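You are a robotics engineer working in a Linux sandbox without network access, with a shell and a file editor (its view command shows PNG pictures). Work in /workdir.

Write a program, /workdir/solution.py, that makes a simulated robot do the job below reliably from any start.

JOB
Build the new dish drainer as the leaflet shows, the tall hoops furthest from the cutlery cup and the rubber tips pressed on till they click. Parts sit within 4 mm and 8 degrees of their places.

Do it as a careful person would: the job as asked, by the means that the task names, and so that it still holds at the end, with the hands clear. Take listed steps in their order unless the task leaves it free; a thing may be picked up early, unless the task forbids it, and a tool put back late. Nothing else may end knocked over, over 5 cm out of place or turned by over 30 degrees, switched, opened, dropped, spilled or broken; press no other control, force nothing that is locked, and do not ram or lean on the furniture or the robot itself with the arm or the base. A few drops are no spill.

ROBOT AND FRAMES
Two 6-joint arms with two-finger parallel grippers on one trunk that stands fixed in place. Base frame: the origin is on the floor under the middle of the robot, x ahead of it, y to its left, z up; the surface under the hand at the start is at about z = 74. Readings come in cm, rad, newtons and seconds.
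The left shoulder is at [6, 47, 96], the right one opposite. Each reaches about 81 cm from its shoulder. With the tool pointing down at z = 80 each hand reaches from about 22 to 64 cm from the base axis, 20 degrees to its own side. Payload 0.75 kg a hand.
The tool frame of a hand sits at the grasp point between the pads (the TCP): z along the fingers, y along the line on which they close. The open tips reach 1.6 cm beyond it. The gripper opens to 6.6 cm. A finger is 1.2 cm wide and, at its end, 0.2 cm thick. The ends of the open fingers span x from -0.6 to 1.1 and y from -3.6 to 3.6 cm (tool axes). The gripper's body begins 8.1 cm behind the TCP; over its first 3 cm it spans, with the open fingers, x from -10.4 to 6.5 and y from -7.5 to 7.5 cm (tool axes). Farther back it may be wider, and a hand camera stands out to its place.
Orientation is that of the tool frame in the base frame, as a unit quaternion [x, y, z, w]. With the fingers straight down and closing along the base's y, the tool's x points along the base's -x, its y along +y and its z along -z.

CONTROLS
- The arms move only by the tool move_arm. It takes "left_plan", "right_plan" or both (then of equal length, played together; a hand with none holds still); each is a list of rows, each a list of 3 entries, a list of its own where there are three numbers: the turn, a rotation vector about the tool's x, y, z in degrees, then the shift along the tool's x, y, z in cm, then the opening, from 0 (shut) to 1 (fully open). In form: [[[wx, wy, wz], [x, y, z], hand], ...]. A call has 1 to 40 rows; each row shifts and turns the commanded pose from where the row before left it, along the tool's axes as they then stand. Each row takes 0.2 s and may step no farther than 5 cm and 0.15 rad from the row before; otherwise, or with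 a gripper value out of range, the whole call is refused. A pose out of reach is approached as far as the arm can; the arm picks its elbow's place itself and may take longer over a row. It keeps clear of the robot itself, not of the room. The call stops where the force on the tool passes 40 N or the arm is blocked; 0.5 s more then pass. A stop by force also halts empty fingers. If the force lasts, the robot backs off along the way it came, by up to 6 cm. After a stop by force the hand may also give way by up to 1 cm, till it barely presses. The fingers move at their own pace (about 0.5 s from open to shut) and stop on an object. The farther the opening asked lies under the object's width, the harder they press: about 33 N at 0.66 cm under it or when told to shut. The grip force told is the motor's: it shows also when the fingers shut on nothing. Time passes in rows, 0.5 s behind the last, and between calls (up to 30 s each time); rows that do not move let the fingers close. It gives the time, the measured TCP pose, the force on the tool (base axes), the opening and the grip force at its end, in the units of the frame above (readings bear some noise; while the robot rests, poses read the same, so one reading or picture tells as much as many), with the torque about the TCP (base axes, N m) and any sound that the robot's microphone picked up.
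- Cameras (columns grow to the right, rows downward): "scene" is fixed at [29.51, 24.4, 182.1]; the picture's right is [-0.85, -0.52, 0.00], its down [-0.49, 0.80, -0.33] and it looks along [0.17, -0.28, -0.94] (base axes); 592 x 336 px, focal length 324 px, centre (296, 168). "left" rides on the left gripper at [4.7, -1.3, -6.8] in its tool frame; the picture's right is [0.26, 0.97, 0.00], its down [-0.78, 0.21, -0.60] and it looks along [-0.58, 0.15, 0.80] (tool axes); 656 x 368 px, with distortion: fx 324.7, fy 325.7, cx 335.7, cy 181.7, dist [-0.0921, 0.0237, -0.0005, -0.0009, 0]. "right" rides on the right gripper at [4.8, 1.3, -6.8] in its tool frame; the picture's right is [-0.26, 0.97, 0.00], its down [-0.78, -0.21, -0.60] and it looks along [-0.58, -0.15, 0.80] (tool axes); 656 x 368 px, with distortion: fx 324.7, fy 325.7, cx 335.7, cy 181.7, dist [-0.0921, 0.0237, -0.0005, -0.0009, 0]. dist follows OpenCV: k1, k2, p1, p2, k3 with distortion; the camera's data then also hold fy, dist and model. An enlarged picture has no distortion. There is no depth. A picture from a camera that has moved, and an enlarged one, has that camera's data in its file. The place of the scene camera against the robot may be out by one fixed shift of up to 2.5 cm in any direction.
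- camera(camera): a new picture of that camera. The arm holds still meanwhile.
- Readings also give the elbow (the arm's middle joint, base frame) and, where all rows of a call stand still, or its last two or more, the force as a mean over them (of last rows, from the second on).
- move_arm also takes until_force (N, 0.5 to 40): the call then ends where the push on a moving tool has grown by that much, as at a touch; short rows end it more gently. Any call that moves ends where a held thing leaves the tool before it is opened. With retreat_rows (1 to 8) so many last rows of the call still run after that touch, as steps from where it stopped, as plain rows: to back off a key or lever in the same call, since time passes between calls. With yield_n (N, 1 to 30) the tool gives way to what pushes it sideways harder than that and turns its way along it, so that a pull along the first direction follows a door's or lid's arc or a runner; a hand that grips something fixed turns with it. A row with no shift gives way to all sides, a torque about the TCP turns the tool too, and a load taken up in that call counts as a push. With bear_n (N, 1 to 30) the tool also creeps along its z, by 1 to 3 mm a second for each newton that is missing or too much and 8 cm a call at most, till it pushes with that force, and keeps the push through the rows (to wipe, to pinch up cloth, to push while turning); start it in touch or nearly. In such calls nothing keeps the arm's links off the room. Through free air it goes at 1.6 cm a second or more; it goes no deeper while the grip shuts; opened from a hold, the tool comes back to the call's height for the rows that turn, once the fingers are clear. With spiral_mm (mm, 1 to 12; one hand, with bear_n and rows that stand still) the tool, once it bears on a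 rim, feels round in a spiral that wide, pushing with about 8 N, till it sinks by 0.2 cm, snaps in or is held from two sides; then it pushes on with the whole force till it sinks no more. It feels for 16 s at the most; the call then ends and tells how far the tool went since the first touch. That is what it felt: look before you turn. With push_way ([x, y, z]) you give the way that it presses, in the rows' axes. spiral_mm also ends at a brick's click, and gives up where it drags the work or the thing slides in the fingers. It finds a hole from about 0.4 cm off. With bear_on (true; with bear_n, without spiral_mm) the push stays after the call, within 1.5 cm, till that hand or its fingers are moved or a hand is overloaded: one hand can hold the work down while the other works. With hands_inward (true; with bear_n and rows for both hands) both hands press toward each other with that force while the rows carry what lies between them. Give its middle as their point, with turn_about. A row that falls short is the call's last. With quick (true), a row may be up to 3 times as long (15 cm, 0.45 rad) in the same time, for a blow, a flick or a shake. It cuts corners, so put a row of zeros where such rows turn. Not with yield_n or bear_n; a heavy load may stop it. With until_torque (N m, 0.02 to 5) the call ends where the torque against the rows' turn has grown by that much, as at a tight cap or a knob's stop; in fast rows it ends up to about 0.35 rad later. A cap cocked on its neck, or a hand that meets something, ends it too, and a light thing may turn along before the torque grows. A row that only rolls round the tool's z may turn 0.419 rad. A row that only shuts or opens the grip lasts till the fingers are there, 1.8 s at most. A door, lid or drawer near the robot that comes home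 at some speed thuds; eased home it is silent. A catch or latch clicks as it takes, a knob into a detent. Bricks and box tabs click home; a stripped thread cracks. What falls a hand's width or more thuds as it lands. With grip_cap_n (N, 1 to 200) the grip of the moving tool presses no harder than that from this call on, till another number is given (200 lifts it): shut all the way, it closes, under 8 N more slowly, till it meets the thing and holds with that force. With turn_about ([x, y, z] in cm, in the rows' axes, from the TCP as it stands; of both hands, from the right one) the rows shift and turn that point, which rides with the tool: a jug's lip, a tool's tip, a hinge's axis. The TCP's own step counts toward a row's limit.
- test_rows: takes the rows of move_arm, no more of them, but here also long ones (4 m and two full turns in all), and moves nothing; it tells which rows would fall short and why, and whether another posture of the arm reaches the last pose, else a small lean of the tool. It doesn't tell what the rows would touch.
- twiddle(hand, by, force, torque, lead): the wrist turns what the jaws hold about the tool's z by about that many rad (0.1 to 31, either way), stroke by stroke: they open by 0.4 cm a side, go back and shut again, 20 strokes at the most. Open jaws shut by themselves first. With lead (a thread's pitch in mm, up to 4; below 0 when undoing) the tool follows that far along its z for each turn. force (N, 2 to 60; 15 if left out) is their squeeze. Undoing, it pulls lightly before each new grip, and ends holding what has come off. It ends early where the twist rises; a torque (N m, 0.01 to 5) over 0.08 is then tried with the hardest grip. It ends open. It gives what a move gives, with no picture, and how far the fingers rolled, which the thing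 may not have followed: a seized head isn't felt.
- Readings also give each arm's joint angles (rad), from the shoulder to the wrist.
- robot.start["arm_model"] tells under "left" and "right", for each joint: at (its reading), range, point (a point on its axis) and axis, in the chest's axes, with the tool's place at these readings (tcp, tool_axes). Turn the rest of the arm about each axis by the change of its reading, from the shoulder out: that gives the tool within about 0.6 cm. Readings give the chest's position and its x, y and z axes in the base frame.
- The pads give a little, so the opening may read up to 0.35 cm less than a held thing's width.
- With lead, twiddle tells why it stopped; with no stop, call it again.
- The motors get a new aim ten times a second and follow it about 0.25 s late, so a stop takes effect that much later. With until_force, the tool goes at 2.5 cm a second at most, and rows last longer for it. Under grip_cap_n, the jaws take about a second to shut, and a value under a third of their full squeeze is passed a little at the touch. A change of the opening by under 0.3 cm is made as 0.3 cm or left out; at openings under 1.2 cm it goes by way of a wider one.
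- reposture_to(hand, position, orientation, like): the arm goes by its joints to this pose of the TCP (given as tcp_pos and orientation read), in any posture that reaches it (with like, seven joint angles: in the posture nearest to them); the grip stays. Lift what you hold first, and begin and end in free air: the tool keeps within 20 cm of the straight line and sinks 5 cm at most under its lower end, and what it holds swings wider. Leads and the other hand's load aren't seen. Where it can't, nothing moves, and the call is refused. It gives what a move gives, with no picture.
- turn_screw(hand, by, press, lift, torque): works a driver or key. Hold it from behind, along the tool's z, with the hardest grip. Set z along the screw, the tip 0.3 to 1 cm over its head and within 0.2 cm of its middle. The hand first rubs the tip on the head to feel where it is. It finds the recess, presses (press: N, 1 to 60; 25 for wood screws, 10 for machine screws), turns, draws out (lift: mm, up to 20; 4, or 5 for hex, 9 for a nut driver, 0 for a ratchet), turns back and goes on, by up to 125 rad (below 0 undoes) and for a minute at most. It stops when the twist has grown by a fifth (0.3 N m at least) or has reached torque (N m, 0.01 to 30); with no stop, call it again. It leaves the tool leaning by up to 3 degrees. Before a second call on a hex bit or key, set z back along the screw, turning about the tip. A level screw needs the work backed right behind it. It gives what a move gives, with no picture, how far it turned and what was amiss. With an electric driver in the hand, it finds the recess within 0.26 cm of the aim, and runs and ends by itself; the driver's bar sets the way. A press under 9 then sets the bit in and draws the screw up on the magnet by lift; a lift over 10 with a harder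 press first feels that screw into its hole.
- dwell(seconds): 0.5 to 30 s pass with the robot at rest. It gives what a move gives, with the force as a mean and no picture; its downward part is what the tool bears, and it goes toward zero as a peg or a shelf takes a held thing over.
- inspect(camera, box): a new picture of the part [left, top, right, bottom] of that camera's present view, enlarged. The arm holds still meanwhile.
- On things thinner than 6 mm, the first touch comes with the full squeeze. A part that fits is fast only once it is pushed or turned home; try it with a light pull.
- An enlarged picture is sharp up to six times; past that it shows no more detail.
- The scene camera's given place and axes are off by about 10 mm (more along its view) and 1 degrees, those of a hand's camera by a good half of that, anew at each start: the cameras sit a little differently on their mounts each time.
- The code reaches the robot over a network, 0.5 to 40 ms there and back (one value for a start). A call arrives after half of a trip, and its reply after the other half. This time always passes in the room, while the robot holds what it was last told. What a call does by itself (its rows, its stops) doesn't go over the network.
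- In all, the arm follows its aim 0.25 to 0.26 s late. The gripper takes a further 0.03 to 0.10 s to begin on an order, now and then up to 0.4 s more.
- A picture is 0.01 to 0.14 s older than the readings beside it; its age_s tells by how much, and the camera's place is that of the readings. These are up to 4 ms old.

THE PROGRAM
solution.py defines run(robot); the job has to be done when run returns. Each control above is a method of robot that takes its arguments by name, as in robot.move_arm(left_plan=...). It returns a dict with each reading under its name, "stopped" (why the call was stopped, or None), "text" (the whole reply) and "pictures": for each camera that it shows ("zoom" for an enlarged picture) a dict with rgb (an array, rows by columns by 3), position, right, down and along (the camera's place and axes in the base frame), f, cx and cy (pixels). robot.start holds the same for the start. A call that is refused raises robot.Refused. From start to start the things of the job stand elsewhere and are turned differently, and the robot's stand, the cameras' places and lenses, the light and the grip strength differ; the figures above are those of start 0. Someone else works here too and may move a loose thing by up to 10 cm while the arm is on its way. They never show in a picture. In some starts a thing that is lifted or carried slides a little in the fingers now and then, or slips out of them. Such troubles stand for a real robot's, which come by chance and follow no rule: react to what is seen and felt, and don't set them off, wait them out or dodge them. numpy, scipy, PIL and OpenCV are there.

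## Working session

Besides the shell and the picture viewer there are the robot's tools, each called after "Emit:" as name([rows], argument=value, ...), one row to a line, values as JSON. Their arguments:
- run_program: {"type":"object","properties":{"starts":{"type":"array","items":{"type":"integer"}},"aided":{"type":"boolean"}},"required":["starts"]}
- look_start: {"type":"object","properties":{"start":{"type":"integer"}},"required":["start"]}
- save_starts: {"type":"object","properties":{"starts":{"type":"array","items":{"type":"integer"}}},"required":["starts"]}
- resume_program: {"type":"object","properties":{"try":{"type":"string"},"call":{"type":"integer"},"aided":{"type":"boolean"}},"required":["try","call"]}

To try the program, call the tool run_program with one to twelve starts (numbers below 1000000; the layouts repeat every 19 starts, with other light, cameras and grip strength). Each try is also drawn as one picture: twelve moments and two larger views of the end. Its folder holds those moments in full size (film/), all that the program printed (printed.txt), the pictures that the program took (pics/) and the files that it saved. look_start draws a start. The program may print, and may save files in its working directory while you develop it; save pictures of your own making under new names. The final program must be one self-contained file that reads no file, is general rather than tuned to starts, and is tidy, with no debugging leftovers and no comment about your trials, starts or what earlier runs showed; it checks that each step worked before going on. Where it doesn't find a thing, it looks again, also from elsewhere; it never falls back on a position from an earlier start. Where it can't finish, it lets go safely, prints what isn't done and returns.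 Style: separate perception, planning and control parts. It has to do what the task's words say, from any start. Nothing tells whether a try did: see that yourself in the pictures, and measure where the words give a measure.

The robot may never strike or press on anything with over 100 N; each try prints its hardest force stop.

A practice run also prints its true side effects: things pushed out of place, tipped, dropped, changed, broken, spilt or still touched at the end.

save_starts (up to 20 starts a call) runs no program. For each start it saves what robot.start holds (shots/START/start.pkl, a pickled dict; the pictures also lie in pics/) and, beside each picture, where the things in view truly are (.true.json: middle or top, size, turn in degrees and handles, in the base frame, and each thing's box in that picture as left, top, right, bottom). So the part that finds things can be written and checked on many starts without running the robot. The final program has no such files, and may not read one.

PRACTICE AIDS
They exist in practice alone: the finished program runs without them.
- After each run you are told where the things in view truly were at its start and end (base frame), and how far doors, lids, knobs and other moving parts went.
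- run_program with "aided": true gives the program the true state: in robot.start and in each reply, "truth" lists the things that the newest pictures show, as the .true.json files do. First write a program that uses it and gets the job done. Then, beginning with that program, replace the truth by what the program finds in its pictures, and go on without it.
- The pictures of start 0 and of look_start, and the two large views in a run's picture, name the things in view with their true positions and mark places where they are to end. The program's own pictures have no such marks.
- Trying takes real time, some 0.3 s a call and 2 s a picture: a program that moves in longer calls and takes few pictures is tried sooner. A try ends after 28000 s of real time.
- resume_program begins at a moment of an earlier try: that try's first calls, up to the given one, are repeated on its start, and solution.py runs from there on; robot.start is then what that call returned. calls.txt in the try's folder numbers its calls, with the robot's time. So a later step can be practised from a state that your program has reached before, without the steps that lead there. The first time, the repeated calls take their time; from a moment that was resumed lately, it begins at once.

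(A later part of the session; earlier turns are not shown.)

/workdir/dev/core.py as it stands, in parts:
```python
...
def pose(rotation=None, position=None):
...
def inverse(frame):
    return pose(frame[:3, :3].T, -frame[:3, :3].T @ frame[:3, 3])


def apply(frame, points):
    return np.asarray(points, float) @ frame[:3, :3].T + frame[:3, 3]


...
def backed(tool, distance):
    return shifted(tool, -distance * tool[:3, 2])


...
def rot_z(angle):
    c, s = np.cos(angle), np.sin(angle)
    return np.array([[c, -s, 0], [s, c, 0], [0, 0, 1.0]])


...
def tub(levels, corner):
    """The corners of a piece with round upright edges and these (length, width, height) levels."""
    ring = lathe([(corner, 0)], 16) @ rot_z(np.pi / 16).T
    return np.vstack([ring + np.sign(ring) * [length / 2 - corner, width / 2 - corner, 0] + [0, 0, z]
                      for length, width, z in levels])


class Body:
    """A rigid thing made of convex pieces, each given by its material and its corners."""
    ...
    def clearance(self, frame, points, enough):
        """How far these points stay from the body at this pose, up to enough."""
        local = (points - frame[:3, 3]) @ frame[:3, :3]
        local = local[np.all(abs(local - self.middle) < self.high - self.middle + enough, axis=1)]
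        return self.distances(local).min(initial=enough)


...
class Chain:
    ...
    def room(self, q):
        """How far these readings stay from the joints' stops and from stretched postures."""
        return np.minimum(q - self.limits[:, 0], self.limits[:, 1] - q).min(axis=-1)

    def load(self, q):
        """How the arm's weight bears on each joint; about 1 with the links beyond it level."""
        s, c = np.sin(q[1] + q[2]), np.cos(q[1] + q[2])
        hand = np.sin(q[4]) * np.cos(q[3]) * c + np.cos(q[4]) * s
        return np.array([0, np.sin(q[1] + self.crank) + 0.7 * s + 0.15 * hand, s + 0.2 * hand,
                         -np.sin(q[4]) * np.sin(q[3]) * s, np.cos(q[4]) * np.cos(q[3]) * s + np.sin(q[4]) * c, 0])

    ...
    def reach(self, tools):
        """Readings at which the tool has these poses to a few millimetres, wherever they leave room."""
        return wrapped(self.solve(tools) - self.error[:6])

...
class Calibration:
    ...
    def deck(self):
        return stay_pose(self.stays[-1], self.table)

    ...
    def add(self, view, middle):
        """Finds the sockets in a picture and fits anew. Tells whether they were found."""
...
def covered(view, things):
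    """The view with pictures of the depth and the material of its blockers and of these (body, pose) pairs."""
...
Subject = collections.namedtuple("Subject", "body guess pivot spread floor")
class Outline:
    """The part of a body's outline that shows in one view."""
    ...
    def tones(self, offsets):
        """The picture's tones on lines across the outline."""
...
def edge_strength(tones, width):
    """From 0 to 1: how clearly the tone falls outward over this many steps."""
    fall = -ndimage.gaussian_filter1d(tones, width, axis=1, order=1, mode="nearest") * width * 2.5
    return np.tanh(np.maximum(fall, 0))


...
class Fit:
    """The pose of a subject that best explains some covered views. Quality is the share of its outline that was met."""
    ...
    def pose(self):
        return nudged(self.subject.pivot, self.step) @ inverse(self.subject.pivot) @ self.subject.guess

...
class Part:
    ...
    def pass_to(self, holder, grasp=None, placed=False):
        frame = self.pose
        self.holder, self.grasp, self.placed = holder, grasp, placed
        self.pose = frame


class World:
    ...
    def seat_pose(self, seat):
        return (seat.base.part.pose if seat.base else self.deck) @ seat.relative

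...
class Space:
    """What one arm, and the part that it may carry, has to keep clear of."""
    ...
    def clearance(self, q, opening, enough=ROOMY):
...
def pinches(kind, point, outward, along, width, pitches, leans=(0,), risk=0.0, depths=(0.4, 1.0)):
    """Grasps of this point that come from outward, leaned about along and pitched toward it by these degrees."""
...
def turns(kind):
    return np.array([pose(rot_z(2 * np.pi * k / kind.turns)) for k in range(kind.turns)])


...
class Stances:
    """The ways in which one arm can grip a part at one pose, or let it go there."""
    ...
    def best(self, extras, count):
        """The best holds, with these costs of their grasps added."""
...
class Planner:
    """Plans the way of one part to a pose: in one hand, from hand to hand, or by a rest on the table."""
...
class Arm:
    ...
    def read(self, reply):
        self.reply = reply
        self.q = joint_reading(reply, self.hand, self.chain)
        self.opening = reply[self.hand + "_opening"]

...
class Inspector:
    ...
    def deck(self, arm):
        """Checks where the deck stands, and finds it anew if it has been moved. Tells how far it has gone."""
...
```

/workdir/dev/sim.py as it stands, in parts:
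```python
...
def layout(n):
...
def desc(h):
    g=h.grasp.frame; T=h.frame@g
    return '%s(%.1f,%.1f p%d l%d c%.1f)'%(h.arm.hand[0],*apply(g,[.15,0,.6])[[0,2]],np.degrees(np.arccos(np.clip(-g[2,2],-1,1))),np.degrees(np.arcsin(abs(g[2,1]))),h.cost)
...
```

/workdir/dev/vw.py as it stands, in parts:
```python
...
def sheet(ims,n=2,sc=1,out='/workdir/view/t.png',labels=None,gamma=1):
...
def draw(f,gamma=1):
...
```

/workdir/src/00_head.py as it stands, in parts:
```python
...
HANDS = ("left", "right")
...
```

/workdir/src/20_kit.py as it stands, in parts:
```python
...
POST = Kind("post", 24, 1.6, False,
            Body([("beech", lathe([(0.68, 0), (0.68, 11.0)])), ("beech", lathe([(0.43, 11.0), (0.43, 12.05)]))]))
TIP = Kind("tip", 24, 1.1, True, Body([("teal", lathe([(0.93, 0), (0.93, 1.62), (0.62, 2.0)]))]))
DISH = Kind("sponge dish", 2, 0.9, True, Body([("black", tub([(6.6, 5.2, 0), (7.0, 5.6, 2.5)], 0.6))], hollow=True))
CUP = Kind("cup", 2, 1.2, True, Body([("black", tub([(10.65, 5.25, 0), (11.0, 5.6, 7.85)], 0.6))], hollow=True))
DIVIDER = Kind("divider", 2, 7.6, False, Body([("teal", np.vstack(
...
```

```bash
cd /workdir; for f in src/76* src/90* build.py dev/sim.py dev/vw.py; do echo "#### $f"; cat $f; done
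```

```text
#### src/76_handler.py
# ======================================================================================
# Control: handling parts
# ======================================================================================
TCP = np.zeros((1, 3))


class Handler:
    """Picks parts up, passes them from hand to hand, sets them down and puts them in their seats."""

    def __init__(self, world, mover, inspector):
        self.world, self.mover, self.inspector = world, mover, inspector

    def _grip(self, arm, part, grasp):
        """Goes in from the stand-off and shuts the jaws on the part."""
        tool = part.pose @ grasp.frame
        arm.glide(backed(tool, STAND_OFF * 0.65), 5)
        arm.settle(backed(tool, STAND_OFF * 0.6), TCP, 0.1)
        arm.glide(tool, 3)
        if np.linalg.norm(arm.miss(tool, TCP)) > 0.7 or arm.settle(tool, TCP, 0.12, tries=3) > 0.3:
            raise Trouble(f"the fingers did not get round the {part.kind.name}")
        arm.set_jaws(0)
        if not max(grasp.width - 0.55, 0.04) < arm.opening < grasp.width + 0.35:
            arm.set_jaws(grasp.opening)
            raise Trouble(f"the fingers did not close on the {part.kind.name}")

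    def _let_go(self, part, placed):
        arm, opening = part.holder, part.grasp.opening
        part.pass_to(None, placed=placed)
        arm.set_jaws(opening)
        arm.glide(backed(arm.tool, STAND_OFF), 4)
        self.mover.withdraw(arm)

    def pick(self, part, hold):
        arm, grasp = hold.arm, hold.grasp
        part.pose = hold.frame
        tool = hold.frame @ grasp.frame
        ready = backed(tool, STAND_OFF)
        self.mover.withdraw(arm)
        arm.set_jaws(grasp.opening)
        self.mover.bring(arm, Space(self.world, arm, others=[]).way_out(ready, Z, grasp.opening), [ready, tool])
        arm.glide(ready, 8)
        self.inspector.glance(arm, part)
        self._grip(arm, part, grasp)
        part.pass_to(arm, grasp)
        arm.glide(shifted(arm.tool, 2.5 * Z), 4)
        self.mover.withdraw(arm)

    def hand_over(self, part, hold):
        giver, taker, grasp = part.holder, hold.arm, hold.grasp
        self.mover.bring(giver, hold.frame @ inverse(part.relative))
        self.inspector.in_hand(part)
        if hands_apart(Grasp(part.kind, inverse(part.relative), part.grasp.width), grasp, giver.hand) < 0.3:
            raise Trouble(f"the {part.kind.name} has slid in the fingers")
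        tool = part.pose @ grasp.frame
        taker.set_jaws(grasp.opening)
        self.mover.bring(taker, Space(self.world, taker).way_out(tool, -tool[:3, 2], grasp.opening, STAND_OFF))
        self._grip(taker, part, grasp)
        opening = part.grasp.opening
        part.pass_to(taker, grasp)
        giver.set_jaws(opening)
        giver.glide(Space(self.world, giver).way_out(giver.tool, -giver.tool[:3, 2], opening, STAND_OFF), 5)

    def _over(self, part, frame, height):
        """The tool pose that holds the part so high over this pose."""
        return shifted(frame, height * Z) @ inverse(part.relative)

    def _bring_over(self, part, frame, height):
        arm, low = part.holder, self._over(part, frame, height)
        above = Space(self.world, arm, others=[]).way_out(low, Z, arm.opening)
        self.mover.bring(arm, above, [low, self._over(part, frame, 0), backed(self._over(part, frame, 0), STAND_OFF)])

    def set_down(self, part, hold):
        arm = part.holder
        self._bring_over(part, hold.frame, 3)
        self.inspector.in_hand(part)
        arm.glide(self._over(part, hold.frame, 0.6), 5)
        arm.glide(self._over(part, hold.frame, -0.1), 2)
        part.pose = hold.frame
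        self._let_go(part, placed=False)
        self.inspector.standing(self.world.other(arm), part, 0)

    def _goal(self, part, seat):
        """The seat's pose, turned as the part is."""
        return min(self.world.seat_pose(seat) @ turns(part.kind), key=lambda frame: gap(frame, part.pose)[1])

    def _lower(self, part, goal):
        """Lowers a part into its seat as far as it goes freely. Gives the height that is left."""
        arm, depth = part.holder, part.kind.depth
        feet = apply(part.relative, part.body.box[::2])
        arm.glide(self._over(part, goal, depth + 0.6), 4)
        arm.settle(self._over(part, goal, depth + 0.35), feet, 0.06)
        heights = [0.5] if part.kind is TIP else [*np.arange(depth - 1.0, 0.5, -2.2), -0.35]
        for height in heights:
            arm.glide(self._over(part, goal, height), 3)
            left = apply(part.pose, part.body.box[::2])[:, 2].mean() - goal[2, 3]
            if left > height + 0.8:
                break
        return left

    def _press(self, part, goal):
        """Presses a tip harder and harder till it clicks."""
        arm, clicked = part.holder, False
        q = arm.readings_for(self._over(part, goal, 0))
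        for force in (6, 12, 17, 22, 27):
            arm.bear(q, force)
            if clicked := "click" in arm.reply["text"]:
                break
        arm.bear(arm.q, 0)
        return clicked

    def insert(self, part, seat, hold):
        arm, observer = part.holder, self.world.other(part.holder)
        self._bring_over(part, hold.frame, part.kind.depth + 2)
        if seat.base:
            self.inspector.standing(observer, seat.base.part, seat.base.kind.depth + 0.1)
        elif self.inspector.deck(observer) > 1.0:
            raise Trouble("the deck has been moved")
        arm.glide(self._over(part, self._goal(part, seat), part.kind.depth + 2), 8)
        before = part.relative
        self.inspector.in_hand(part)
        if np.linalg.norm(apply(before, part.body.box) - apply(part.relative, part.body.box), axis=1).max() > 1.2:
            raise Trouble(f"the {part.kind.name} has slid in the fingers")
        goal = self._goal(part, seat)
        if self._lower(part, goal) > (1.2 if part.kind is TIP else 0.5):
            arm.glide(self._over(part, goal, part.kind.depth + 2), 4)
            raise Trouble(f"the {part.kind.name} did not go in")
        if part.kind is TIP and not self._press(part, goal):
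            print("no click")
        part.pose = goal
        self._let_go(part, placed=True)
        self.inspector.standing(observer, part, 0 if part.kind is TIP else part.kind.depth + 0.1)
#### src/90_job.py
# ======================================================================================
# The job
# ======================================================================================
class Job:
    def __init__(self, robot):
        self.world = World({hand: Arm(robot, hand) for hand in HANDS})
        self.mover = Mover(self.world)
        self.inspector = Inspector(self.world, self.mover)
        self.handler = Handler(self.world, self.mover, self.inspector)
        self.seats = leaflet_steps()

    def missing(self):
        wanted = collections.Counter(seat.kind for seat in self.seats)
        return wanted - collections.Counter(part.kind for part in self.world.parts)

    def survey(self):
        """Finds all parts on their trays."""
        world = self.world
        for attempt in range(4):
            for hand, (place, kinds) in TRAYS.items():
                wanted = {kind: self.missing()[kind] for kind in kinds if self.missing()[kind]}
                if wanted:
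                    middle = apply(world.leaflet, [*place, 0])[:2]
                    self.inspector.seek([world.arms[hand]], middle, np.array([20, 17]) + 3 * attempt, wanted, upright=True)
        if self.missing():
            raise Trouble("not found: " + ", ".join(kind.name for kind in self.missing()))
        world.unknown = []

    def seated(self, seat):
        """Whether the seat's part sits as it should."""
        part, goal = seat.part, self.world.seat_pose(seat)
        offset = apply(part.pose, part.body.middle) - apply(goal, part.body.middle)
        turn = abs(wrapped(heading(inverse(goal) @ part.pose), np.pi)) if part.kind.turns == 2 else 0
        return np.linalg.norm(offset) < 0.36 and max(turn, lean(inverse(goal) @ part.pose)) < np.radians(6.5)

    def choose(self, seat):
        """The part to go on with, and the best plan for it."""
        world, best, chosen = self.world, NO_PLAN, None
        loose = [part for part in world.parts if part.kind is seat.kind and not part.placed]
        for part in [part for part in loose if part.holder] or sorted(loose, key=lambda part: part.pose[0, 3]):
            plan = Planner(world, part, world.seat_pose(seat)).plan(best.cost - 0.3)
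            if plan.cost < best.cost - 0.3:
                best, chosen = plan, part
        if not chosen:
            raise Trouble(f"no way was found to bring the {seat.kind.name} to its place")
        return chosen, best

    def advance(self, seat):
        """Does the next step toward filling a seat."""
        part, plan = self.choose(seat)
        if not part.holder:
            self.handler.pick(part, plan.first)
        elif plan.way == "pass":
            self.handler.hand_over(part, plan.second)
        elif plan.way == "rest":
            self.handler.set_down(part, plan.second)
        else:
            self.handler.insert(part, seat, plan.second)
            seat.part = part
            if not self.seated(seat):
                seat.part = None
                part.pass_to(None)
                raise Trouble(f"the {part.kind.name} does not sit right")

    def fill(self, seat):
        for _ in range(12):
            try:
                self.advance(seat)
            except Lost:
                raise
            except Trouble as trouble:
                print(f"Trying again: {trouble}.")
            if seat.part:
                return
        raise Trouble(f"the {seat.kind.name} could not be put in")

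    def run(self):
        for arm in self.world.arms.values():
            self.mover.park(arm)
        self.inspector.calibrate()
        self.survey()
        for seat in self.seats:
            self.fill(seat)
        for arm in self.world.arms.values():
            self.mover.park(arm)


def run(robot):
    Job(robot).run()
#### build.py
import glob, sys
parts=[open(f).read().strip('\n') for f in sorted(glob.glob('/workdir/src/*.py'))]
src='\n\n\n'.join(parts)+'\n'
open('/workdir/dev/core.py','w').write(src)
if len(sys.argv)>1:
    src+='\n\n'+'\n'.join(open(f).read() for f in sys.argv[1:])
open('/workdir/solution.py','w').write(src)
#### dev/sim.py
"""offline planning check on the true layouts"""
import sys,pickle,json,glob,time; sys.path.insert(0,'/workdir/dev')
from core import *
np.set_printoptions(precision=2,suppress=True,linewidth=200)
class Fake:
    def __init__(s,n): s.start=pickle.load(open(f'/workdir/shots/{n}/start.pkl','rb'))
def layout(n):
    t={}
    for f in glob.glob(f'/workdir/shots/{n}/pics/*.true.json'):
        d=json.load(open(f)); d=d if isinstance(d,list) else d['things']
        for o in d: t[(o['name'],tuple(o['centre']))]=o
    t=list(t.values()); job=Job(Fake(n)); w=job.world; w.unknown=[]
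    P=lambda o,z,dy=0: pose(rot_z(np.radians(o['yaw']+dy)),[*o['centre'][:2],z])
    w.deck=w.leaflet=P([o for o in t if 'deck' in o['name']][0],74)
    hs=[o for o in t if 'handle' in o['name']]
    for h in hs:
        F=P(h,74.4,90)
        for k,kind in enumerate([HANDLE,LOW_HOOP,TALL_HOOP,LOW_HOOP,TALL_HOOP]): w.parts.append(Part(w,kind,F@pose(None,[0,4.3*k,0])))
    F=P([o for o in t if 'cup' in o['name']][0],74.4,90)
    for kind,x,y,a in [(CUP,0,0,0),(DISH,-3.1,-12,0),(DIVIDER,5.5,-12,90)]+[(POST,12.3,2-5.5*k,0) for k in range(3)]+[(TIP,-11.6,2-5.5*k,0) for k in range(3)]:
        w.parts.append(Part(w,kind,F@pose(rot_z(np.radians(a)),[x,y,0])))
    for a in w.arms.values(): a.q=a.chain.reach(pose(axes(-Z,Y),[30,-40*SIDE[a.hand],108]))
    return job
def desc(h):
    g=h.grasp.frame; T=h.frame@g
    return '%s(%.1f,%.1f p%d l%d c%.1f)'%(h.arm.hand[0],*apply(g,[.15,0,.6])[[0,2]],np.degrees(np.arccos(np.clip(-g[2,2],-1,1))),np.degrees(np.arcsin(abs(g[2,1]))),h.cost)
def play(n,verbose=True):
    job=layout(n); w=job.world; out=[]
    for seat in job.seats:
        t=time.time(); txt=''
        for k in range(6):
            try: part,plan=job.choose(seat)
            except Trouble: txt+=' FAIL'; part=[p for p in w.parts if p.kind is seat.kind and not p.placed][0]; plan=None
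            if plan is None or (part.holder and plan.way=='insert'):
                if plan: txt+=' in '+desc(plan.second)
                part.pass_to(None,placed=True); part.pose=w.seat_pose(seat); seat.part=part; break
            if not part.holder:
                txt+=' [%.1f] pick '%plan.cost+desc(plan.first); h=plan.first; part.pose=h.frame
            elif plan.way=='rest':
                txt+=' rest'; part.pass_to(None); part.pose=plan.second.frame; continue
            else: h=plan.second; txt+=' pass'; part.pose=h.frame
            part.pass_to(None); h.arm.q=h.arm.chain.exact(h.frame@h.grasp.frame,h.arm.chain.reach(h.frame@h.grasp.frame)); part.pass_to(h.arm,h.grasp)
        out.append(txt)
        if verbose or 'FAIL' in txt: print(n,seat.kind.name,txt,'%.1fs'%(time.time()-t),flush=True)
    return out
if __name__=='__main__':
    for n in map(int,sys.argv[1:]): play(n)
#### dev/vw.py
import sys,pickle; sys.path.insert(0,'/workdir/dev')
from core import *
np.set_printoptions(precision=2,suppress=True,linewidth=200)
def load(run):
    d=pickle.load(open(f'/workdir/runs/{run}/data.pkl','rb'))
    for it in d['items']: it['view'].gray=it['view'].rgb.astype(np.float32).mean(2)
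    return d
def sheet(ims,n=2,sc=1,out='/workdir/view/t.png',labels=None,gamma=1):
    o=[]
    for k,im in enumerate(ims):
        im=np.ascontiguousarray(im[:,:,::-1]) if im.ndim==3 else cv2.cvtColor(im.astype(np.uint8),cv2.COLOR_GRAY2BGR)
        if gamma!=1: im=(255*(im/255.)**gamma).astype(np.uint8)
        if sc!=1: im=cv2.resize(im,None,fx=sc,fy=sc,interpolation=cv2.INTER_AREA if sc<1 else cv2.INTER_CUBIC)
        cv2.putText(im,str(labels[k] if labels else k),(3,14),0,.5,(0,255,255),1); o.append(im)
    h=max(i.shape[0] for i in o); w=max(i.shape[1] for i in o)
    o=[cv2.copyMakeBorder(i,0,h-i.shape[0],0,w-i.shape[1],0) for i in o]
    while len(o)%n: o.append(np.zeros_like(o[0]))
    cv2.imwrite(out,np.vstack([np.hstack(o[j:j+n]) for j in range(0,len(o),n)]))
def ortho(v,F,a,b,step=.02,grid=1):
    """resample the x-y plane of frame F; x right, y up; ticks each grid cm"""
    xs,ys=np.meshgrid(np.arange(a[0],a[1],step),np.arange(b[1],b[0],-step))
    im=sample(v.rgb,v.project(apply(F,np.stack([xs,ys,0*xs],-1)))).copy()
    for x in np.arange(np.ceil(a[0]/grid)*grid,a[1],grid):
        c=int(round((x-a[0])/step)); cv2.putText(im,'%g'%x,(c-6,im.shape[0]-4),0,.35,(255,0,0),1)
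        for y in np.arange(np.ceil(b[0]/grid)*grid,b[1],grid):
            r=int(round((b[1]-y)/step)); cv2.drawMarker(im,(c,r),(255,0,0),0,3)
    for y in np.arange(np.ceil(b[0]/grid)*grid,b[1],grid): cv2.putText(im,'%g'%y,(1,int((b[1]-y)/step)+3),0,.35,(255,0,0),1)
    return im
def hit(v,px,z=None,plane=None):
    d=v.pose[:3,:3]@np.r_[(np.array(px)-v.centre)/v.focal,1]; o=v.pose[:3,3]
    n,c=(Z,z) if plane is None else plane
    return o+d*(c-o@n)/(d@n)
def draw(f,gamma=1):
    ims=[]; k=0
    for o in f.outlines:
        im=o.view.rgb.copy()
        for p in o.pixels:
            ok=f.matched[k] if hasattr(f,'matched') and k<len(f.matched) else 0
            cv2.circle(im,tuple(int(round(a)) for a in p),1,(0,255,0) if ok else (255,0,0),-1); k+=1
        ims.append(im)
    return ims
```

```bash
cd /workdir; python3 build.py; time python3 dev/sim.py 15 5; nproc; free -g | head -2
```

```text
15 handle  [0.0] pick l(0.1,5.0 p14 l0 c0.0) in l(0.1,5.0 p14 l0 c0.0) 0.4s
15 handle  [3.3] pick l(3.3,5.5 p29 l0 c0.4) pass in r(0.1,5.0 p44 l0 c0.1) 0.6s
15 tall hoop  [0.0] pick l(-0.1,9.3 p14 l0 c0.0) in l(-0.1,9.3 p14 l0 c0.0) 0.2s
15 tall hoop  [0.6] pick l(-0.1,9.9 p14 l0 c0.0) in l(-0.1,9.9 p14 l0 c0.2) 0.3s
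15 tall hoop  [0.6] pick l(0.1,9.9 p14 l0 c0.0) in l(0.1,9.9 p14 l0 c0.2) 0.2s
15 tall hoop  [0.7] pick l(2.4,9.9 p14 l0 c0.0) in l(2.4,9.9 p14 l0 c0.0) 0.1s
15 low hoop  [2.0] pick l(4.2,5.7 p46 l10 c0.2) in l(4.2,5.7 p46 l10 c0.4) 0.7s
15 low hoop  [1.2] pick l(2.5,6.3 p29 l0 c0.3) in l(2.5,6.3 p29 l0 c0.2) 0.3s
15 low hoop  [1.4] pick l(4.1,5.8 p29 l0 c0.0) in l(4.1,5.8 p30 l0 c0.3) 0.2s
15 low hoop  [2.4] pick l(4.1,5.8 p32 l10 c0.5) in l(4.1,5.8 p32 l10 c0.7) 0.4s
15 post  [4.0] pick r(0.5,6.6 p60 l0 c1.1) pass in l(-0.4,10.6 p45 l0 c0.0) 3.0s
15 post  FAIL 0.9s
15 post  [1.0] pick r(-0.1,10.1 p45 l0 c0.0) in r(-0.1,10.1 p45 l0 c0.6) 0.1s
15 tip  [4.2] pick r(0.1,1.7 p10 l0 c0.0) rest [1.2] pick l(0.4,1.6 p40 l0 c0.6) in l(0.4,1.6 p40 l0 c0.0) 0.9s
15 tip  [4.7] pick r(0.1,1.7 p10 l0 c0.0) rest [1.7] pick l(0.4,1.5 p50 l0 c0.7) in l(0.4,1.5 p50 l0 c0.1) 1.1s
15 tip  [0.9] pick r(0.2,1.3 p50 l0 c0.2) in r(0.2,1.3 p49 l0 c0.1) 0.1s
15 sponge dish  FAIL 0.8s
15 cup  [0.1] pick r(0.1,6.9 p14 l0 c0.0) in r(0.1,6.9 p15 l0 c0.1) 0.0s
15 divider  [0.2] pick r(0.1,8.7 p29 l0 c0.0) in r(0.1,8.7 p29 l0 c0.0) 0.0s
5 handle  [0.0] pick l(0.0,5.0 p0 l0 c0.0) in l(0.0,4.9 p0 l0 c0.0) 0.1s
5 handle  [3.6] pick l(1.5,5.0 p45 l0 c0.2) pass in r(-1.5,5.0 p29 l0 c0.0) 0.5s
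5 tall hoop  [0.0] pick l(0.0,9.3 p0 l0 c0.0) in l(0.0,9.3 p0 l0 c0.0) 0.2s
5 tall hoop  [0.3] pick l(0.0,9.3 p14 l14 c0.0) in l(0.0,9.3 p14 l14 c0.1) 0.2s
5 tall hoop  [0.4] pick l(0.0,9.3 p0 l0 c0.0) in l(-0.0,9.3 p0 l0 c0.4) 0.2s
5 tall hoop  [0.4] pick l(0.0,9.3 p0 l0 c0.0) in l(-0.0,9.3 p0 l0 c0.4) 0.1s
5 low hoop  [2.0] pick l(2.4,6.4 p21 l14 c0.0) in l(2.4,6.4 p21 l15 c1.1) 0.9s
5 low hoop  [0.6] pick l(-0.1,6.4 p14 l0 c0.0) in l(-0.1,6.4 p14 l0 c0.2) 0.2s
5 low hoop  [0.7] pick l(2.4,6.4 p14 l0 c0.0) in l(2.4,6.4 p14 l0 c0.1) 0.2s
5 low hoop  [1.4] pick l(2.3,6.4 p14 l14 c0.0) in l(2.3,6.4 p14 l14 c0.6) 0.1s
5 post  [0.4] pick r(-0.1,10.1 p45 l0 c0.0) in r(-0.1,10.1 p45 l0 c0.0) 0.3s
5 post  [0.2] pick r(-0.1,6.1 p30 l0 c0.0) in r(-0.1,6.1 p30 l0 c0.0) 0.2s
5 post  [0.0] pick r(-0.1,10.0 p14 l0 c0.0) in r(-0.1,10.0 p14 l0 c0.0) 0.1s
5 tip  [0.9] pick r(0.4,1.6 p40 l0 c0.2) in r(0.4,1.6 p39 l0 c0.0) 0.3s
5 tip  [0.5] pick r(0.2,1.4 p30 l0 c0.1) in r(0.1,1.4 p30 l0 c0.0) 0.1s
5 tip  [0.4] pick r(0.1,1.4 p20 l0 c0.0) in r(0.1,1.4 p20 l0 c0.0) 0.1s
5 sponge dish  [2.2] pick r(3.3,1.5 p0 l0 c0.0) in r(3.3,1.5 p0 l0 c1.5) 0.2s
5 cup  [0.1] pick r(0.0,6.9 p0 l0 c0.0) in r(-0.0,6.9 p0 l0 c0.1) 0.0s
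5 divider  [0.0] pick r(0.0,8.7 p0 l0 c0.0) in r(0.0,8.7 p0 l0 c0.0) 0.0s
2
               total        used        free      shared  buff/cache   available
Mem:               3           0           3           0           0           3
real	0m14.932s
user	0m14.602s
sys	0m0.174s
```

View /workdir/start0/pics/000_scene.png

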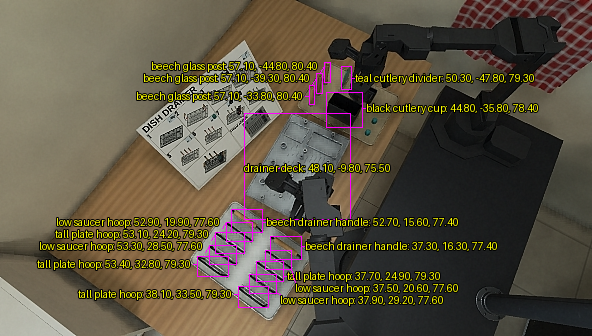

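```bash
cd /workdir; ls shots/15/pics runs/015_start5 | head -40; python3 - <<'E'
import json,glob
for f in glob.glob('/workdir/shots/15/pics/*scene*.true.json'):
    d=json.load(open(f)); d=d if isinstance(d,list) else d['things']
    for o in d: print({k:v for k,v in o.items() if k!='box'})
E
```

```text
runs/015_start5:
calls.txt
data.pkl
film
film.png
log.txt
pics
printed.txt
solution.py

shots/15/pics:
000_left.json
000_left.png
000_left.true.json
000_right.json
000_right.png
000_right.true.json
000_scene.json
000_scene.png
000_scene.true.json
{'name': 'drainer deck', 'centre': [56.6, 1.1, 75.5], 'size': [35.0, 24.0, 3.0], 'yaw': -91.0, 'tilt': 0, 'foot_top_z': [74.0, 77.0]}
{'name': 'tall plate hoop', 'centre': [61.2, 42.0, 79.3], 'size': [0.6, 9.8, 9.9], 'yaw': -88.0, 'tilt': 0, 'foot_top_z': [74.4, 84.3]}
{'name': 'tall plate hoop', 'centre': [46.2, 32.8, 79.3], 'size': [0.6, 9.8, 9.9], 'yaw': -88.0, 'tilt': 0, 'foot_top_z': [74.4, 84.3]}
{'name': 'tall plate hoop', 'centre': [61.6, 33.4, 79.3], 'size': [0.6, 9.8, 9.9], 'yaw': -88.0, 'tilt': 0, 'foot_top_z': [74.4, 84.3]}
{'name': 'tall plate hoop', 'centre': [45.8, 41.4, 79.3], 'size': [0.6, 9.8, 9.9], 'yaw': -88.0, 'tilt': 0, 'foot_top_z': [74.4, 84.3]}
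{'name': 'low saucer hoop', 'centre': [61.4, 37.7, 77.6], 'size': [0.6, 9.8, 6.4], 'yaw': -88.0, 'tilt': 0, 'foot_top_z': [74.4, 80.8]}
{'name': 'low saucer hoop', 'centre': [46.3, 28.5, 77.6], 'size': [0.6, 9.8, 6.4], 'yaw': -88.0, 'tilt': 0, 'foot_top_z': [74.4, 80.8]}
{'name': 'low saucer hoop', 'centre': [61.7, 29.1, 77.6], 'size': [0.6, 9.8, 6.4], 'yaw': -88.0, 'tilt': 0, 'foot_top_z': [74.4, 80.8]}
{'name': 'low saucer hoop', 'centre': [46.0, 37.1, 77.6], 'size': [0.6, 9.8, 6.4], 'yaw': -88.0, 'tilt': 0, 'foot_top_z': [74.4, 80.8]}
{'name': 'beech drainer handle', 'centre': [61.9, 24.8, 77.4], 'size': [1.6, 11.8, 6.0], 'yaw': -88.0, 'tilt': 0, 'foot_top_z': [74.4, 80.4]}
{'name': 'beech drainer handle', 'centre': [46.5, 24.2, 77.4], 'size': [1.6, 11.8, 6.0], 'yaw': -88.0, 'tilt': 0, 'foot_top_z': [74.4, 80.4]}
{'name': 'beech glass post', 'centre': [69.0, -25.2, 80.4], 'size': [1.4, 1.4, 12.1], 'yaw': -96.0, 'tilt': 0, 'foot_top_z': [74.4, 86.5]}
{'name': 'beech glass post', 'centre': [68.4, -30.7, 80.4], 'size': [1.4, 1.4, 12.1], 'yaw': -96.0, 'tilt': 0, 'foot_top_z': [74.4, 86.5]}
{'name': 'beech glass post', 'centre': [67.9, -36.2, 80.4], 'size': [1.4, 1.4, 12.1], 'yaw': -96.0, 'tilt': 0, 'foot_top_z': [74.4, 86.5]}
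{'name': 'black cutlery cup', 'centre': [56.6, -25.9, 78.4], 'size': [5.6, 11.0, 8.0], 'yaw': -96.0, 'tilt': 0, 'foot_top_z': [74.4, 82.4]}
{'name': 'teal cutlery divider', 'centre': [60.8, -38.4, 79.3], 'size': [4.9, 0.4, 9.8], 'yaw': -96.0, 'tilt': 0, 'foot_top_z': [74.4, 84.2]}
```

```bash
cd /workdir; cat > dev/dbg1.py <<'E'
from sim import *
job=layout(15); w=job.world
def put(k):
    seat=job.seats[k]; c=[p for p in w.parts if p.kind is seat.kind and not p.placed]; part=c[-1] if seat.kind is POST else c[0]
    part.pass_to(None,placed=True); part.pose=w.seat_pose(seat); seat.part=part
for k in range(11): put(k)
seat=job.seats[11]
def rep(st,name):
    ex=np.array([g.risk+g.skew for g in st.choices])
    print(name,'reachable',np.isfinite(st.least).sum(),'of',len(st.least),[desc(h) for h in st.best(ex,8)], len(st.best(ex,100)))
for part in [p for p in w.parts if p.kind is seat.kind and not p.placed]:
    pl=Planner(w,part,w.seat_pose(seat)); print(part.pose[:3,3],pl.goal[:3,3])
    for h in HANDS: rep(pl.starts[h],'start '+h); rep(Stances(pl.spaces[h],pl.all,pl.goal),'goal '+h)
for k in range(11,16): put(k)
seat=job.seats[16]
for part in [p for p in w.parts if p.kind is seat.kind and not p.placed]:
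    pl=Planner(w,part,w.seat_pose(seat)); print(part.pose[:3,3],pl.goal[:3,3])
    for h in HANDS: rep(pl.starts[h],'start '+h); rep(Stances(pl.spaces[h],pl.all,pl.goal),'goal '+h)
E
cd dev; python3 dbg1.py
```

```text
[ 69.04 -25.2   74.4 ] [64.84  4.44 75.4 ]
start left reachable 0 of 160 [] 0
goal left reachable 60 of 160 ['l(0.4,10.6 p45 l0 c0.8)', 'l(-0.1,10.1 p45 l0 c1.4)'] 2
start right reachable 88 of 160 ['r(-0.1,10.0 p30 l0 c0.2)', 'r(-0.1,10.0 p30 l0 c0.2)', 'r(-0.1,8.3 p30 l0 c0.2)', 'r(-0.1,8.3 p30 l0 c0.3)', 'r(-0.1,10.1 p45 l0 c0.4)', 'r(-0.1,8.4 p45 l0 c0.5)', 'r(0.3,10.7 p30 l0 c0.5)', 'r(0.3,9.0 p30 l0 c0.5)'] 25
goal right reachable 2 of 160 [] 0
[ 68.47 -30.67  74.4 ] [64.84  4.44 75.4 ]
start left reachable 0 of 160 [] 0
goal left reachable 60 of 160 ['l(0.4,10.6 p45 l0 c0.8)', 'l(-0.1,10.1 p45 l0 c1.4)'] 2
start right reachable 94 of 160 ['r(-0.1,10.0 p30 l0 c0.2)', 'r(-0.1,8.3 p30 l0 c0.2)', 'r(-0.1,6.1 p30 l0 c0.2)', 'r(-0.1,10.0 p30 l0 c0.2)', 'r(-0.1,8.3 p30 l0 c0.2)', 'r(-0.1,6.1 p30 l0 c0.4)', 'r(-0.1,10.1 p45 l0 c0.4)', 'r(-0.1,10.1 p45 l0 c0.4)'] 33
goal right reachable 2 of 160 [] 0
[ 52.26 -37.51  74.4 ] [ 63.21 -10.05  75.4 ]
start left reachable 0 of 180 [] 0
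goal left reachable 0 of 180 [] 0
start right reachable 174 of 180 ['r(0.0,1.5 p0 l0 c0.0)', 'r(0.0,1.5 p0 l0 c0.0)', 'r(-0.1,1.6 p14 l0 c0.0)', 'r(0.1,1.6 p14 l0 c0.0)', 'r(0.1,1.6 p14 l0 c0.0)', 'r(-0.1,1.6 p14 l0 c0.0)', 'r(1.5,1.5 p0 l0 c0.2)', 'r(1.5,1.5 p0 l0 c0.2)'] 82
goal right reachable 77 of 180 [] 0
```

```bash
cd /workdir; python3 - <<'E'
import json,glob
s={}
for f in glob.glob('/workdir/shots/*/pics/*.true.json'):
    d=json.load(open(f)); d=d if isinstance(d,list) else d['things']
    for o in d: s.setdefault(o['name'],set()).add((tuple(o['size']),tuple(o['foot_top_z'])))
for k,v in s.items(): print(k,v)
E
cat > dev/dbg2.py <<'E'
from vw import *
for r in ('012_start5','015_start5'):
    d=load(r); print(r,d.keys(),[(k,it.get('name') or it.get('tag') or list(it.keys())) for k,it in enumerate(d['items'])])
E
cd dev; python3 dbg2.py
```

```text
drainer deck {((35.0, 24.0, 3.0), (74.0, 77.0))}
tall plate hoop {((0.6, 9.8, 9.9), (74.4, 84.3))}
low saucer hoop {((0.6, 9.8, 6.4), (74.4, 80.8))}
beech drainer handle {((1.6, 11.8, 6.0), (74.4, 80.4))}
beech glass post {((1.4, 1.4, 12.1), (74.4, 86.5))}
black cutlery cup {((5.6, 11.0, 8.0), (74.4, 82.4))}
teal cutlery divider {((4.9, 0.4, 9.8), (74.4, 84.2))}
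black sponge dish {((5.6, 7.0, 2.6), (74.4, 77.0))}
012_start5 dict_keys(['items', 'chains', 'mounts', 'deck', 'moves']) [(0, 'handle'), (1, 'handle'), (2, 'tall'), (3, 'tall'), (4, 'tall'), (5, 'tray'), (6, 'handle'), (7, 'handle'), (8, 'handle'), (9, 'cupframe'), (10, 'dishframe'), (11, 'cupframe'), (12, 'dishframe'), (13, 'cupframe'), (14, 'dishframe'), (15, 'cupframe'), (16, 'dishframe'), (17, 'postsocket'), (18, 'postsocket'), (19, 'socket'), (20, 'socket'), (21, 'tray2'), (22, 'cup'), (23, 'divider'), (24, 'dish'), (25, 'tips'), (26, 'cup'), (27, 'divider'), (28, 'dish'), (29, 'tips'), (30, 'cup'), (31, 'divider'), (32, 'dish'), (33, 'tips'), (34, 'cup'), (35, 'divider'), (36, 'tips'), (37, 'post'), (38, 'post'), (39, 'post'), (40, 'handa'), (41, 'handa'), (42, 'handa'), (43, 'handa'), (44, 'handb'), (45, 'handb'), (46, 'handb'), (47, 'handb')]
015_start5 dict_keys(['items', 'chains', 'mounts', 'deck', 'moves']) [(0, 'post'), (1, 'post'), (2, 'post'), (3, 'post'), (4, 'in'), (5, 'post'), (6, 'post'), (7, 'tip'), (8, 'tip'), (9, 'tip'), (10, 'tip'), (11, 'in'), (12, 'tipon'), (13, 'press'), (14, 'tipon'), (15, 'dish'), (16, 'dish'), (17, 'dish'), (18, 'dish'), (19, 'in'), (20, 'cup'), (21, 'cup'), (22, 'cup'), (23, 'cup'), (24, 'in'), (25, 'cup'), (26, 'cup'), (27, 'divider'), (28, 'divider'), (29, 'divider'), (30, 'divider'), (31, 'in')]
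```

```bash
cd /workdir/dev; cat > dbg2.py <<'E'
from vw import *
a=load('012_start5')['items']; b=load('015_start5')['items']
sheet([a[k]['view'].rgb for k in (24,28,32,26,30,34)]+[b[k]['view'].rgb for k in (17,18,22,23,25,26)],3,0.7,gamma=0.6)
E
python3 dbg2.py
```

```text
(no output)
```

View /workdir/view/t.png

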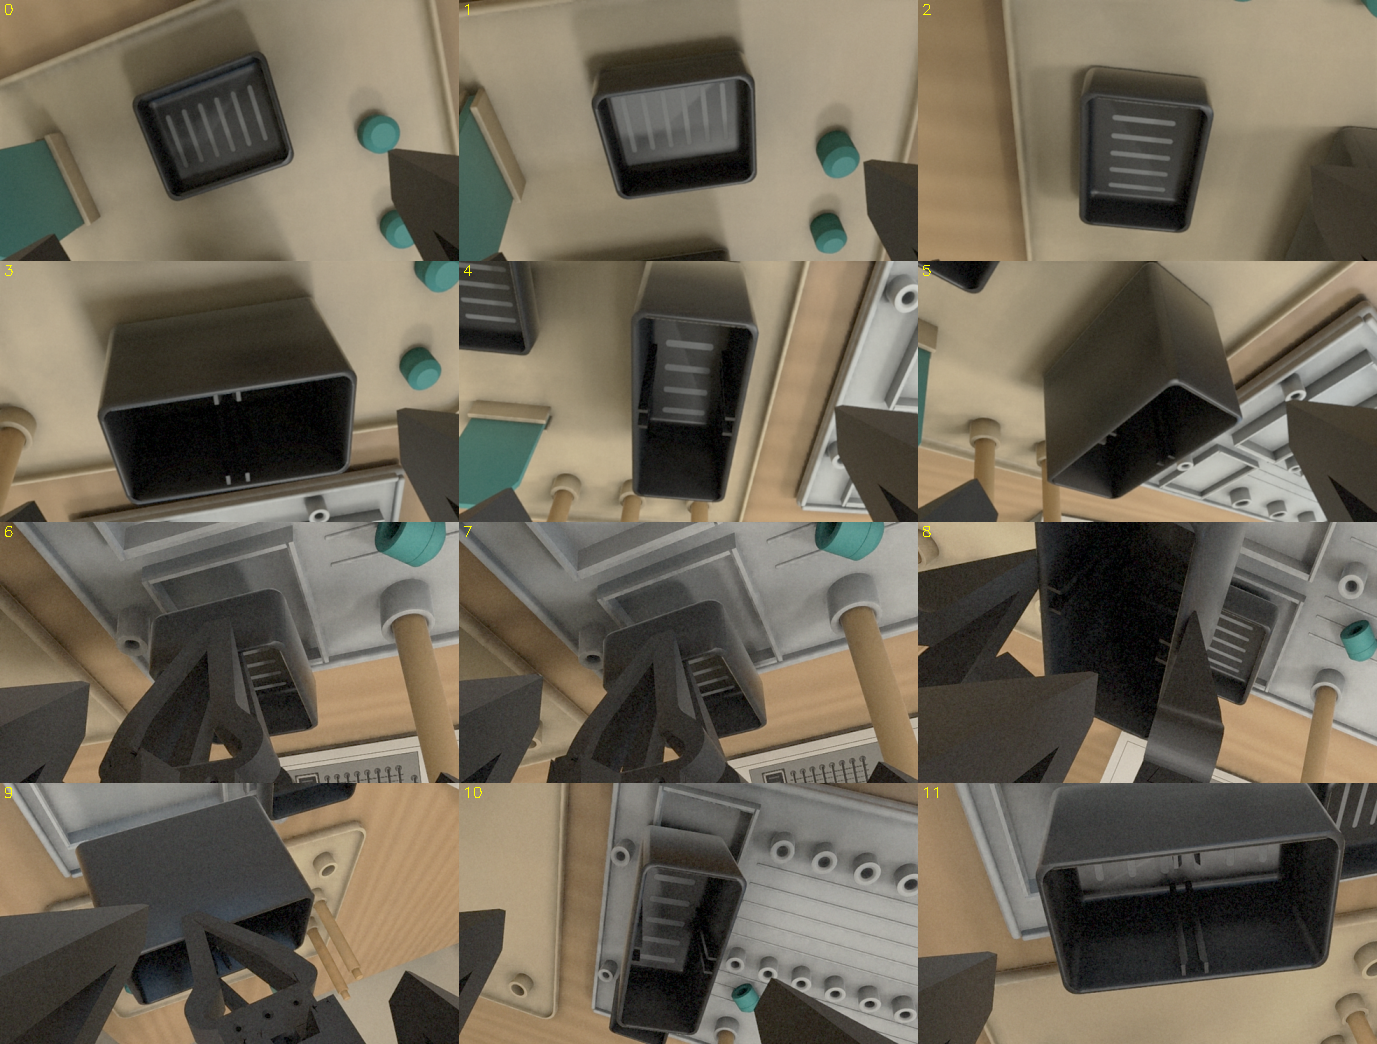

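```bash
cd /workdir/dev; cat > dbg3.py <<'E'
from vw import *
from scipy.optimize import minimize
d=load('012_start5'); a=d['items']
def prep(k):
    v=a[k]['view']; v.tones={}; v.blockers=[]; return covered(v,[])
import json,glob
t={}
for f in glob.glob('/workdir/shots/5/pics/*.true.json'):
    dd=json.load(open(f)); dd=dd if isinstance(dd,list) else dd['things']
    for o in dd: t[o['name']]=o
c=t['black cutlery cup']; F=pose(rot_z(np.radians(c['yaw']+90)),[*c['centre'][:2],74.4])
for name,ks,G,p0 in [('cup',(22,26,30,34),F,[10.65,5.25,11,5.6,7.85,.6]),('dish',(24,28,32),F@pose(None,[-3.1,-12,0]),[6.6,5.2,7,5.6,2.5,.6])]:
    views=[prep(k) for k in ks]
    B=lambda p: Body([('black',tub([(p[0],p[1],0),(p[2],p[3],p[4])],p[5]))],hollow=True)
    f=Fit(views,Subject(B(p0),G,G,(.001,.001,.05,.4,.4,.01),0)); print(name,f.quality,f.pose[:3,3])
    offs=np.arange(-16,17)*.025
    def score(x,w):
        p=x[:6]; T=f.pose@pose(rot_z(x[8]*.1),[x[6],x[7],0]); s=[]
        for v in views:
            o=Outline(v,B(p),T,0); s.append(edge_strength(o.tones(offs),w)[:,16])
        return -np.concatenate(s).mean()
    x=np.r_[p0,0,0,0]
    for w in (4,2.5,1.6):
        r=minimize(score,x,args=(w,),method='Nelder-Mead',options=dict(initial_simplex=np.vstack([x,x+np.eye(9)*.1]),maxfev=900,xatol=.005,fatol=1e-4)); x=r.x; print(w,x,r.fun)
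    f=Fit(views,Subject(B(x[:6]),f.pose,f.pose,(.02,.02,.05,.2,.2,.1),0)); print(f.quality,f.pose[:3,3])
    globals()[name]=draw(f)
sheet(cup[1:]+dish,3,.75,gamma=.6)
E
python3 dbg3.py
```

```text
cup 0.6784452296819788 [ 40.15 -30.25  74.41]
4 [10.89  5.17 11.    5.51  7.86  0.6  -0.02 -0.05 -0.07] -0.65443354845047
2.5 [10.95  5.05 11.06  5.59  7.8   0.62  0.01 -0.01 -0.02] -0.60122150182724
1.6 [10.94  5.16 11.09  5.62  7.78  0.67  0.01  0.   -0.01] -0.519336998462677
0.727433628318584 [ 40.13 -30.19  74.51]
dish 0.6985294117647058 [ 36.11 -42.1   74.4 ]
4 [ 6.93  4.92  7.02  5.65  2.44  0.68 -0.01 -0.04 -0.  ] -0.6764819025993347
2.5 [ 6.96  5.03  7.04  5.62  2.47  0.66 -0.   -0.   -0.03] -0.6224358677864075
1.6 [ 6.94  5.14  6.99  5.59  2.55  0.65 -0.01  0.01 -0.01] -0.5690485239028931
0.7216117216117216 [ 36.09 -42.1   74.38]
```

View /workdir/view/t.png

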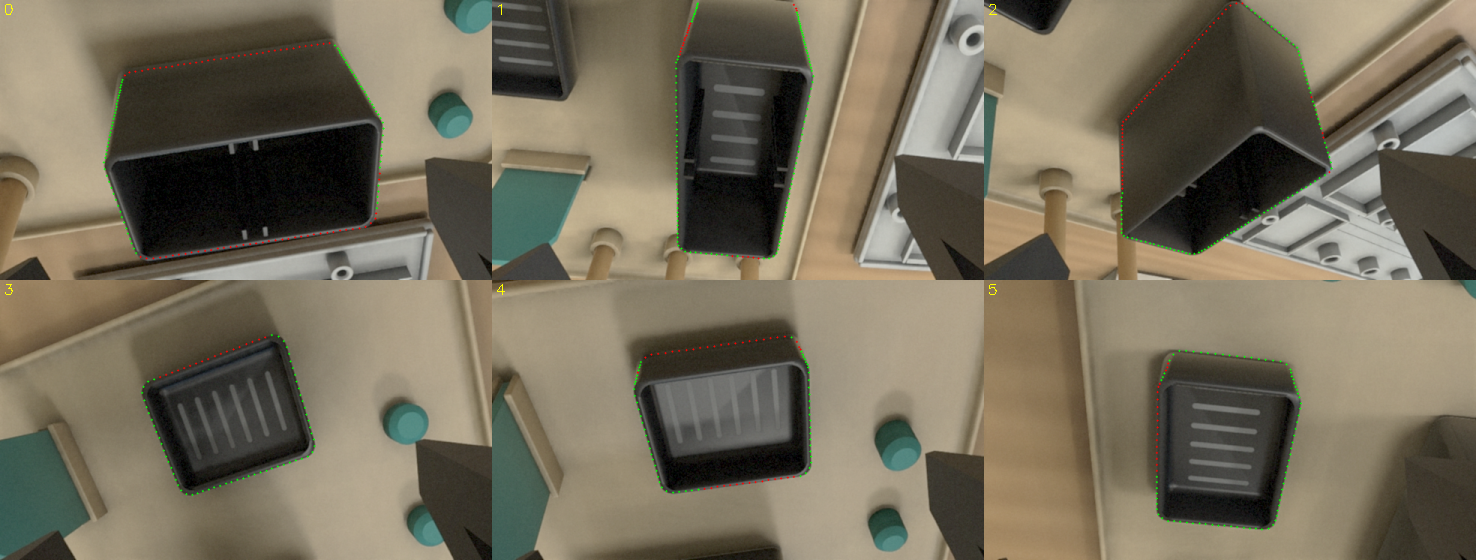

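```bash
cd /workdir; python3 - <<'E'
s=open('src/20_kit.py').read()
s=s.replace("tub([(6.6, 5.2, 0), (7.0, 5.6, 2.5)], 0.6)","tub([(6.95, 5.5, 0), (7.0, 5.6, 2.52)], 0.62)").replace("tub([(10.65, 5.25, 0), (11.0, 5.6, 7.85)], 0.6)","tub([(10.95, 5.5, 0), (11.0, 5.6, 7.85)], 0.62)")
open('src/20_kit.py','w').write(s)
E
python3 build.py; cd dev; cat > dbg1.py <<'E'
from sim import *
for n in (15,1,7):
    job=layout(n); w=job.world
    def put(k):
        seat=job.seats[k]; c=[p for p in w.parts if p.kind is seat.kind and not p.placed]; part=c[0]
        part.pass_to(None,placed=True); part.pose=w.seat_pose(seat); seat.part=part
    for k in range(16): put(k)
    seat=job.seats[16]; part=[p for p in w.parts if p.kind is DISH][0]; goal=w.seat_pose(seat); print(n,goal[:3,3])
    x,y,z=DISH.body.high-[.15,.15,.6]
    sites=[([s*x,0,z],Z,X,5.6) for s in (0,.3,.6)]+[([x,t*y,z],Z,Y,.3) for t in (-.5,0,.5)]+[([s*x,y,z],Z,X,.3) for s in (-.6,-.3,0,.3,.6)]
    res=[]
    for h in HANDS:
        arm=w.arms[h]; sp=Space(w,arm,[part],[],loaded=False)
        for site in sites:
            for g in pinches(DISH,*site,range(-60,61,5),(0,),0,(1.2,)):
                for k,T in enumerate(goal@turns(DISH)):
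                    tool=T@g.frame; q=arm.chain.reach(tool); r=arm.chain.room(q)
                    if r>-0.15 and q[2]>arm.chain.crank+.01:
                        c=sp.clearance(q,g.opening,1.5); c2=sp.clearance(arm.chain.reach(backed(tool,4.5)),g.opening,1.5)
                        res.append((min(c,c2),c,r,h,np.round(apply(inverse(w.deck)@T,site[0]),1),site[3],np.round(w.deck[:3,:3].T@tool[:3,2],2),np.round(tool[2,0],2)))
    for r in sorted(res,key=lambda r:-r[0])[:10]: print('%.2f %.2f room %.2f'%r[:3],*r[3:])
E
python3 dbg1.py
```

```text
15 [ 63.21 -10.05  75.4 ]
0.32 0.32 room -0.11 right [9.7 3.5 3.3] 0.3 [-0.5   0.   -0.87] -0.5
-0.01 -0.01 room -0.01 right [9.7 3.5 3.3] 0.3 [-0.57  0.   -0.82] -0.57
-0.01 -0.01 room -0.04 right [11.   8.8  3.3] 5.6 [ 0.    0.57 -0.82] -0.57
-0.08 -0.08 room 0.03 right [13.7  8.8  3.3] 0.3 [ 0.    0.5  -0.87] 0.5
-0.08 -0.08 room 0.18 right [13.7  7.8  3.3] 0.3 [ 0.    0.87 -0.5 ] -0.87
-0.08 -0.08 room 0.12 right [11.   7.8  3.3] 5.6 [ 0.    0.87 -0.5 ] -0.87
-0.08 -0.08 room 0.25 right [13.7  4.8  3.3] 0.3 [ 0.    0.57 -0.82] 0.57
-0.08 -0.08 room 0.17 right [11.   4.8  3.3] 5.6 [ 0.    0.57 -0.82] 0.57
-0.08 -0.08 room 0.08 right [11.   8.8  3.3] 5.6 [ 0.    0.71 -0.71] -0.71
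-0.10 -0.10 room 0.06 right [8.4 6.8 3.3] 0.3 [ 0.    0.71 -0.71] 0.71
1 [64.07 -9.76 75.4 ]
-0.01 -0.01 room -0.12 right [11.   8.8  3.3] 5.6 [ 0.    0.57 -0.82] -0.57
-0.08 -0.08 room -0.04 right [13.7  8.8  3.3] 0.3 [ 0.    0.5  -0.87] 0.5
-0.08 -0.08 room 0.18 right [13.7  7.8  3.3] 0.3 [ 0.    0.87 -0.5 ] -0.87
-0.08 -0.08 room 0.12 right [11.   7.8  3.3] 5.6 [ 0.    0.87 -0.5 ] -0.87
-0.08 -0.08 room 0.16 right [11.   4.8  3.3] 5.6 [ 0.    0.57 -0.82] 0.57
-0.08 -0.08 room 0.23 right [13.7  4.8  3.3] 0.3 [ 0.    0.57 -0.82] 0.57
-0.08 -0.08 room 0.06 right [11.   8.8  3.3] 5.6 [ 0.    0.71 -0.71] -0.71
-0.10 -0.10 room 0.06 right [8.4 6.8 3.3] 0.3 [ 0.    0.71 -0.71] 0.71
-0.10 -0.10 room 0.02 right [8.4 7.8 3.3] 0.3 [ 0.    0.71 -0.71] 0.71
-0.10 -0.10 room 0.10 right [11.   7.8  3.3] 5.6 [ 0.    0.71 -0.71] -0.71
7 [59.11 -5.95 75.4 ]
0.32 0.32 room 0.07 right [9.7 3.5 3.3] 0.3 [-0.5   0.   -0.87] -0.5
0.30 0.30 room 0.00 right [9.7 3.5 3.3] 0.3 [-0.42  0.   -0.91] -0.42
0.24 0.24 room -0.02 right [11.   3.5  3.3] 0.3 [-0.34  0.   -0.94] -0.34
-0.01 -0.01 room 0.11 right [9.7 3.5 3.3] 0.3 [-0.57  0.   -0.82] -0.57
-0.01 -0.01 room 0.00 right [11.   8.8  3.3] 5.6 [ 0.    0.57 -0.82] -0.57
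-0.05 -0.05 room 0.00 right [11.   3.5  3.3] 0.3 [-0.34  0.   -0.94] 0.34
-0.07 -0.07 room -0.07 right [12.3  3.5  3.3] 0.3 [-0.26  0.   -0.97] -0.26
-0.07 -0.07 room 0.16 right [12.3  3.5  3.3] 0.3 [-0.5   0.   -0.87] -0.5
-0.08 -0.08 room 0.08 right [13.7  8.8  3.3] 0.3 [ 0.    0.5  -0.87] 0.5
-0.08 -0.08 room 0.19 right [13.7  7.8  3.3] 0.3 [ 0.    0.87 -0.5 ] -0.87
```

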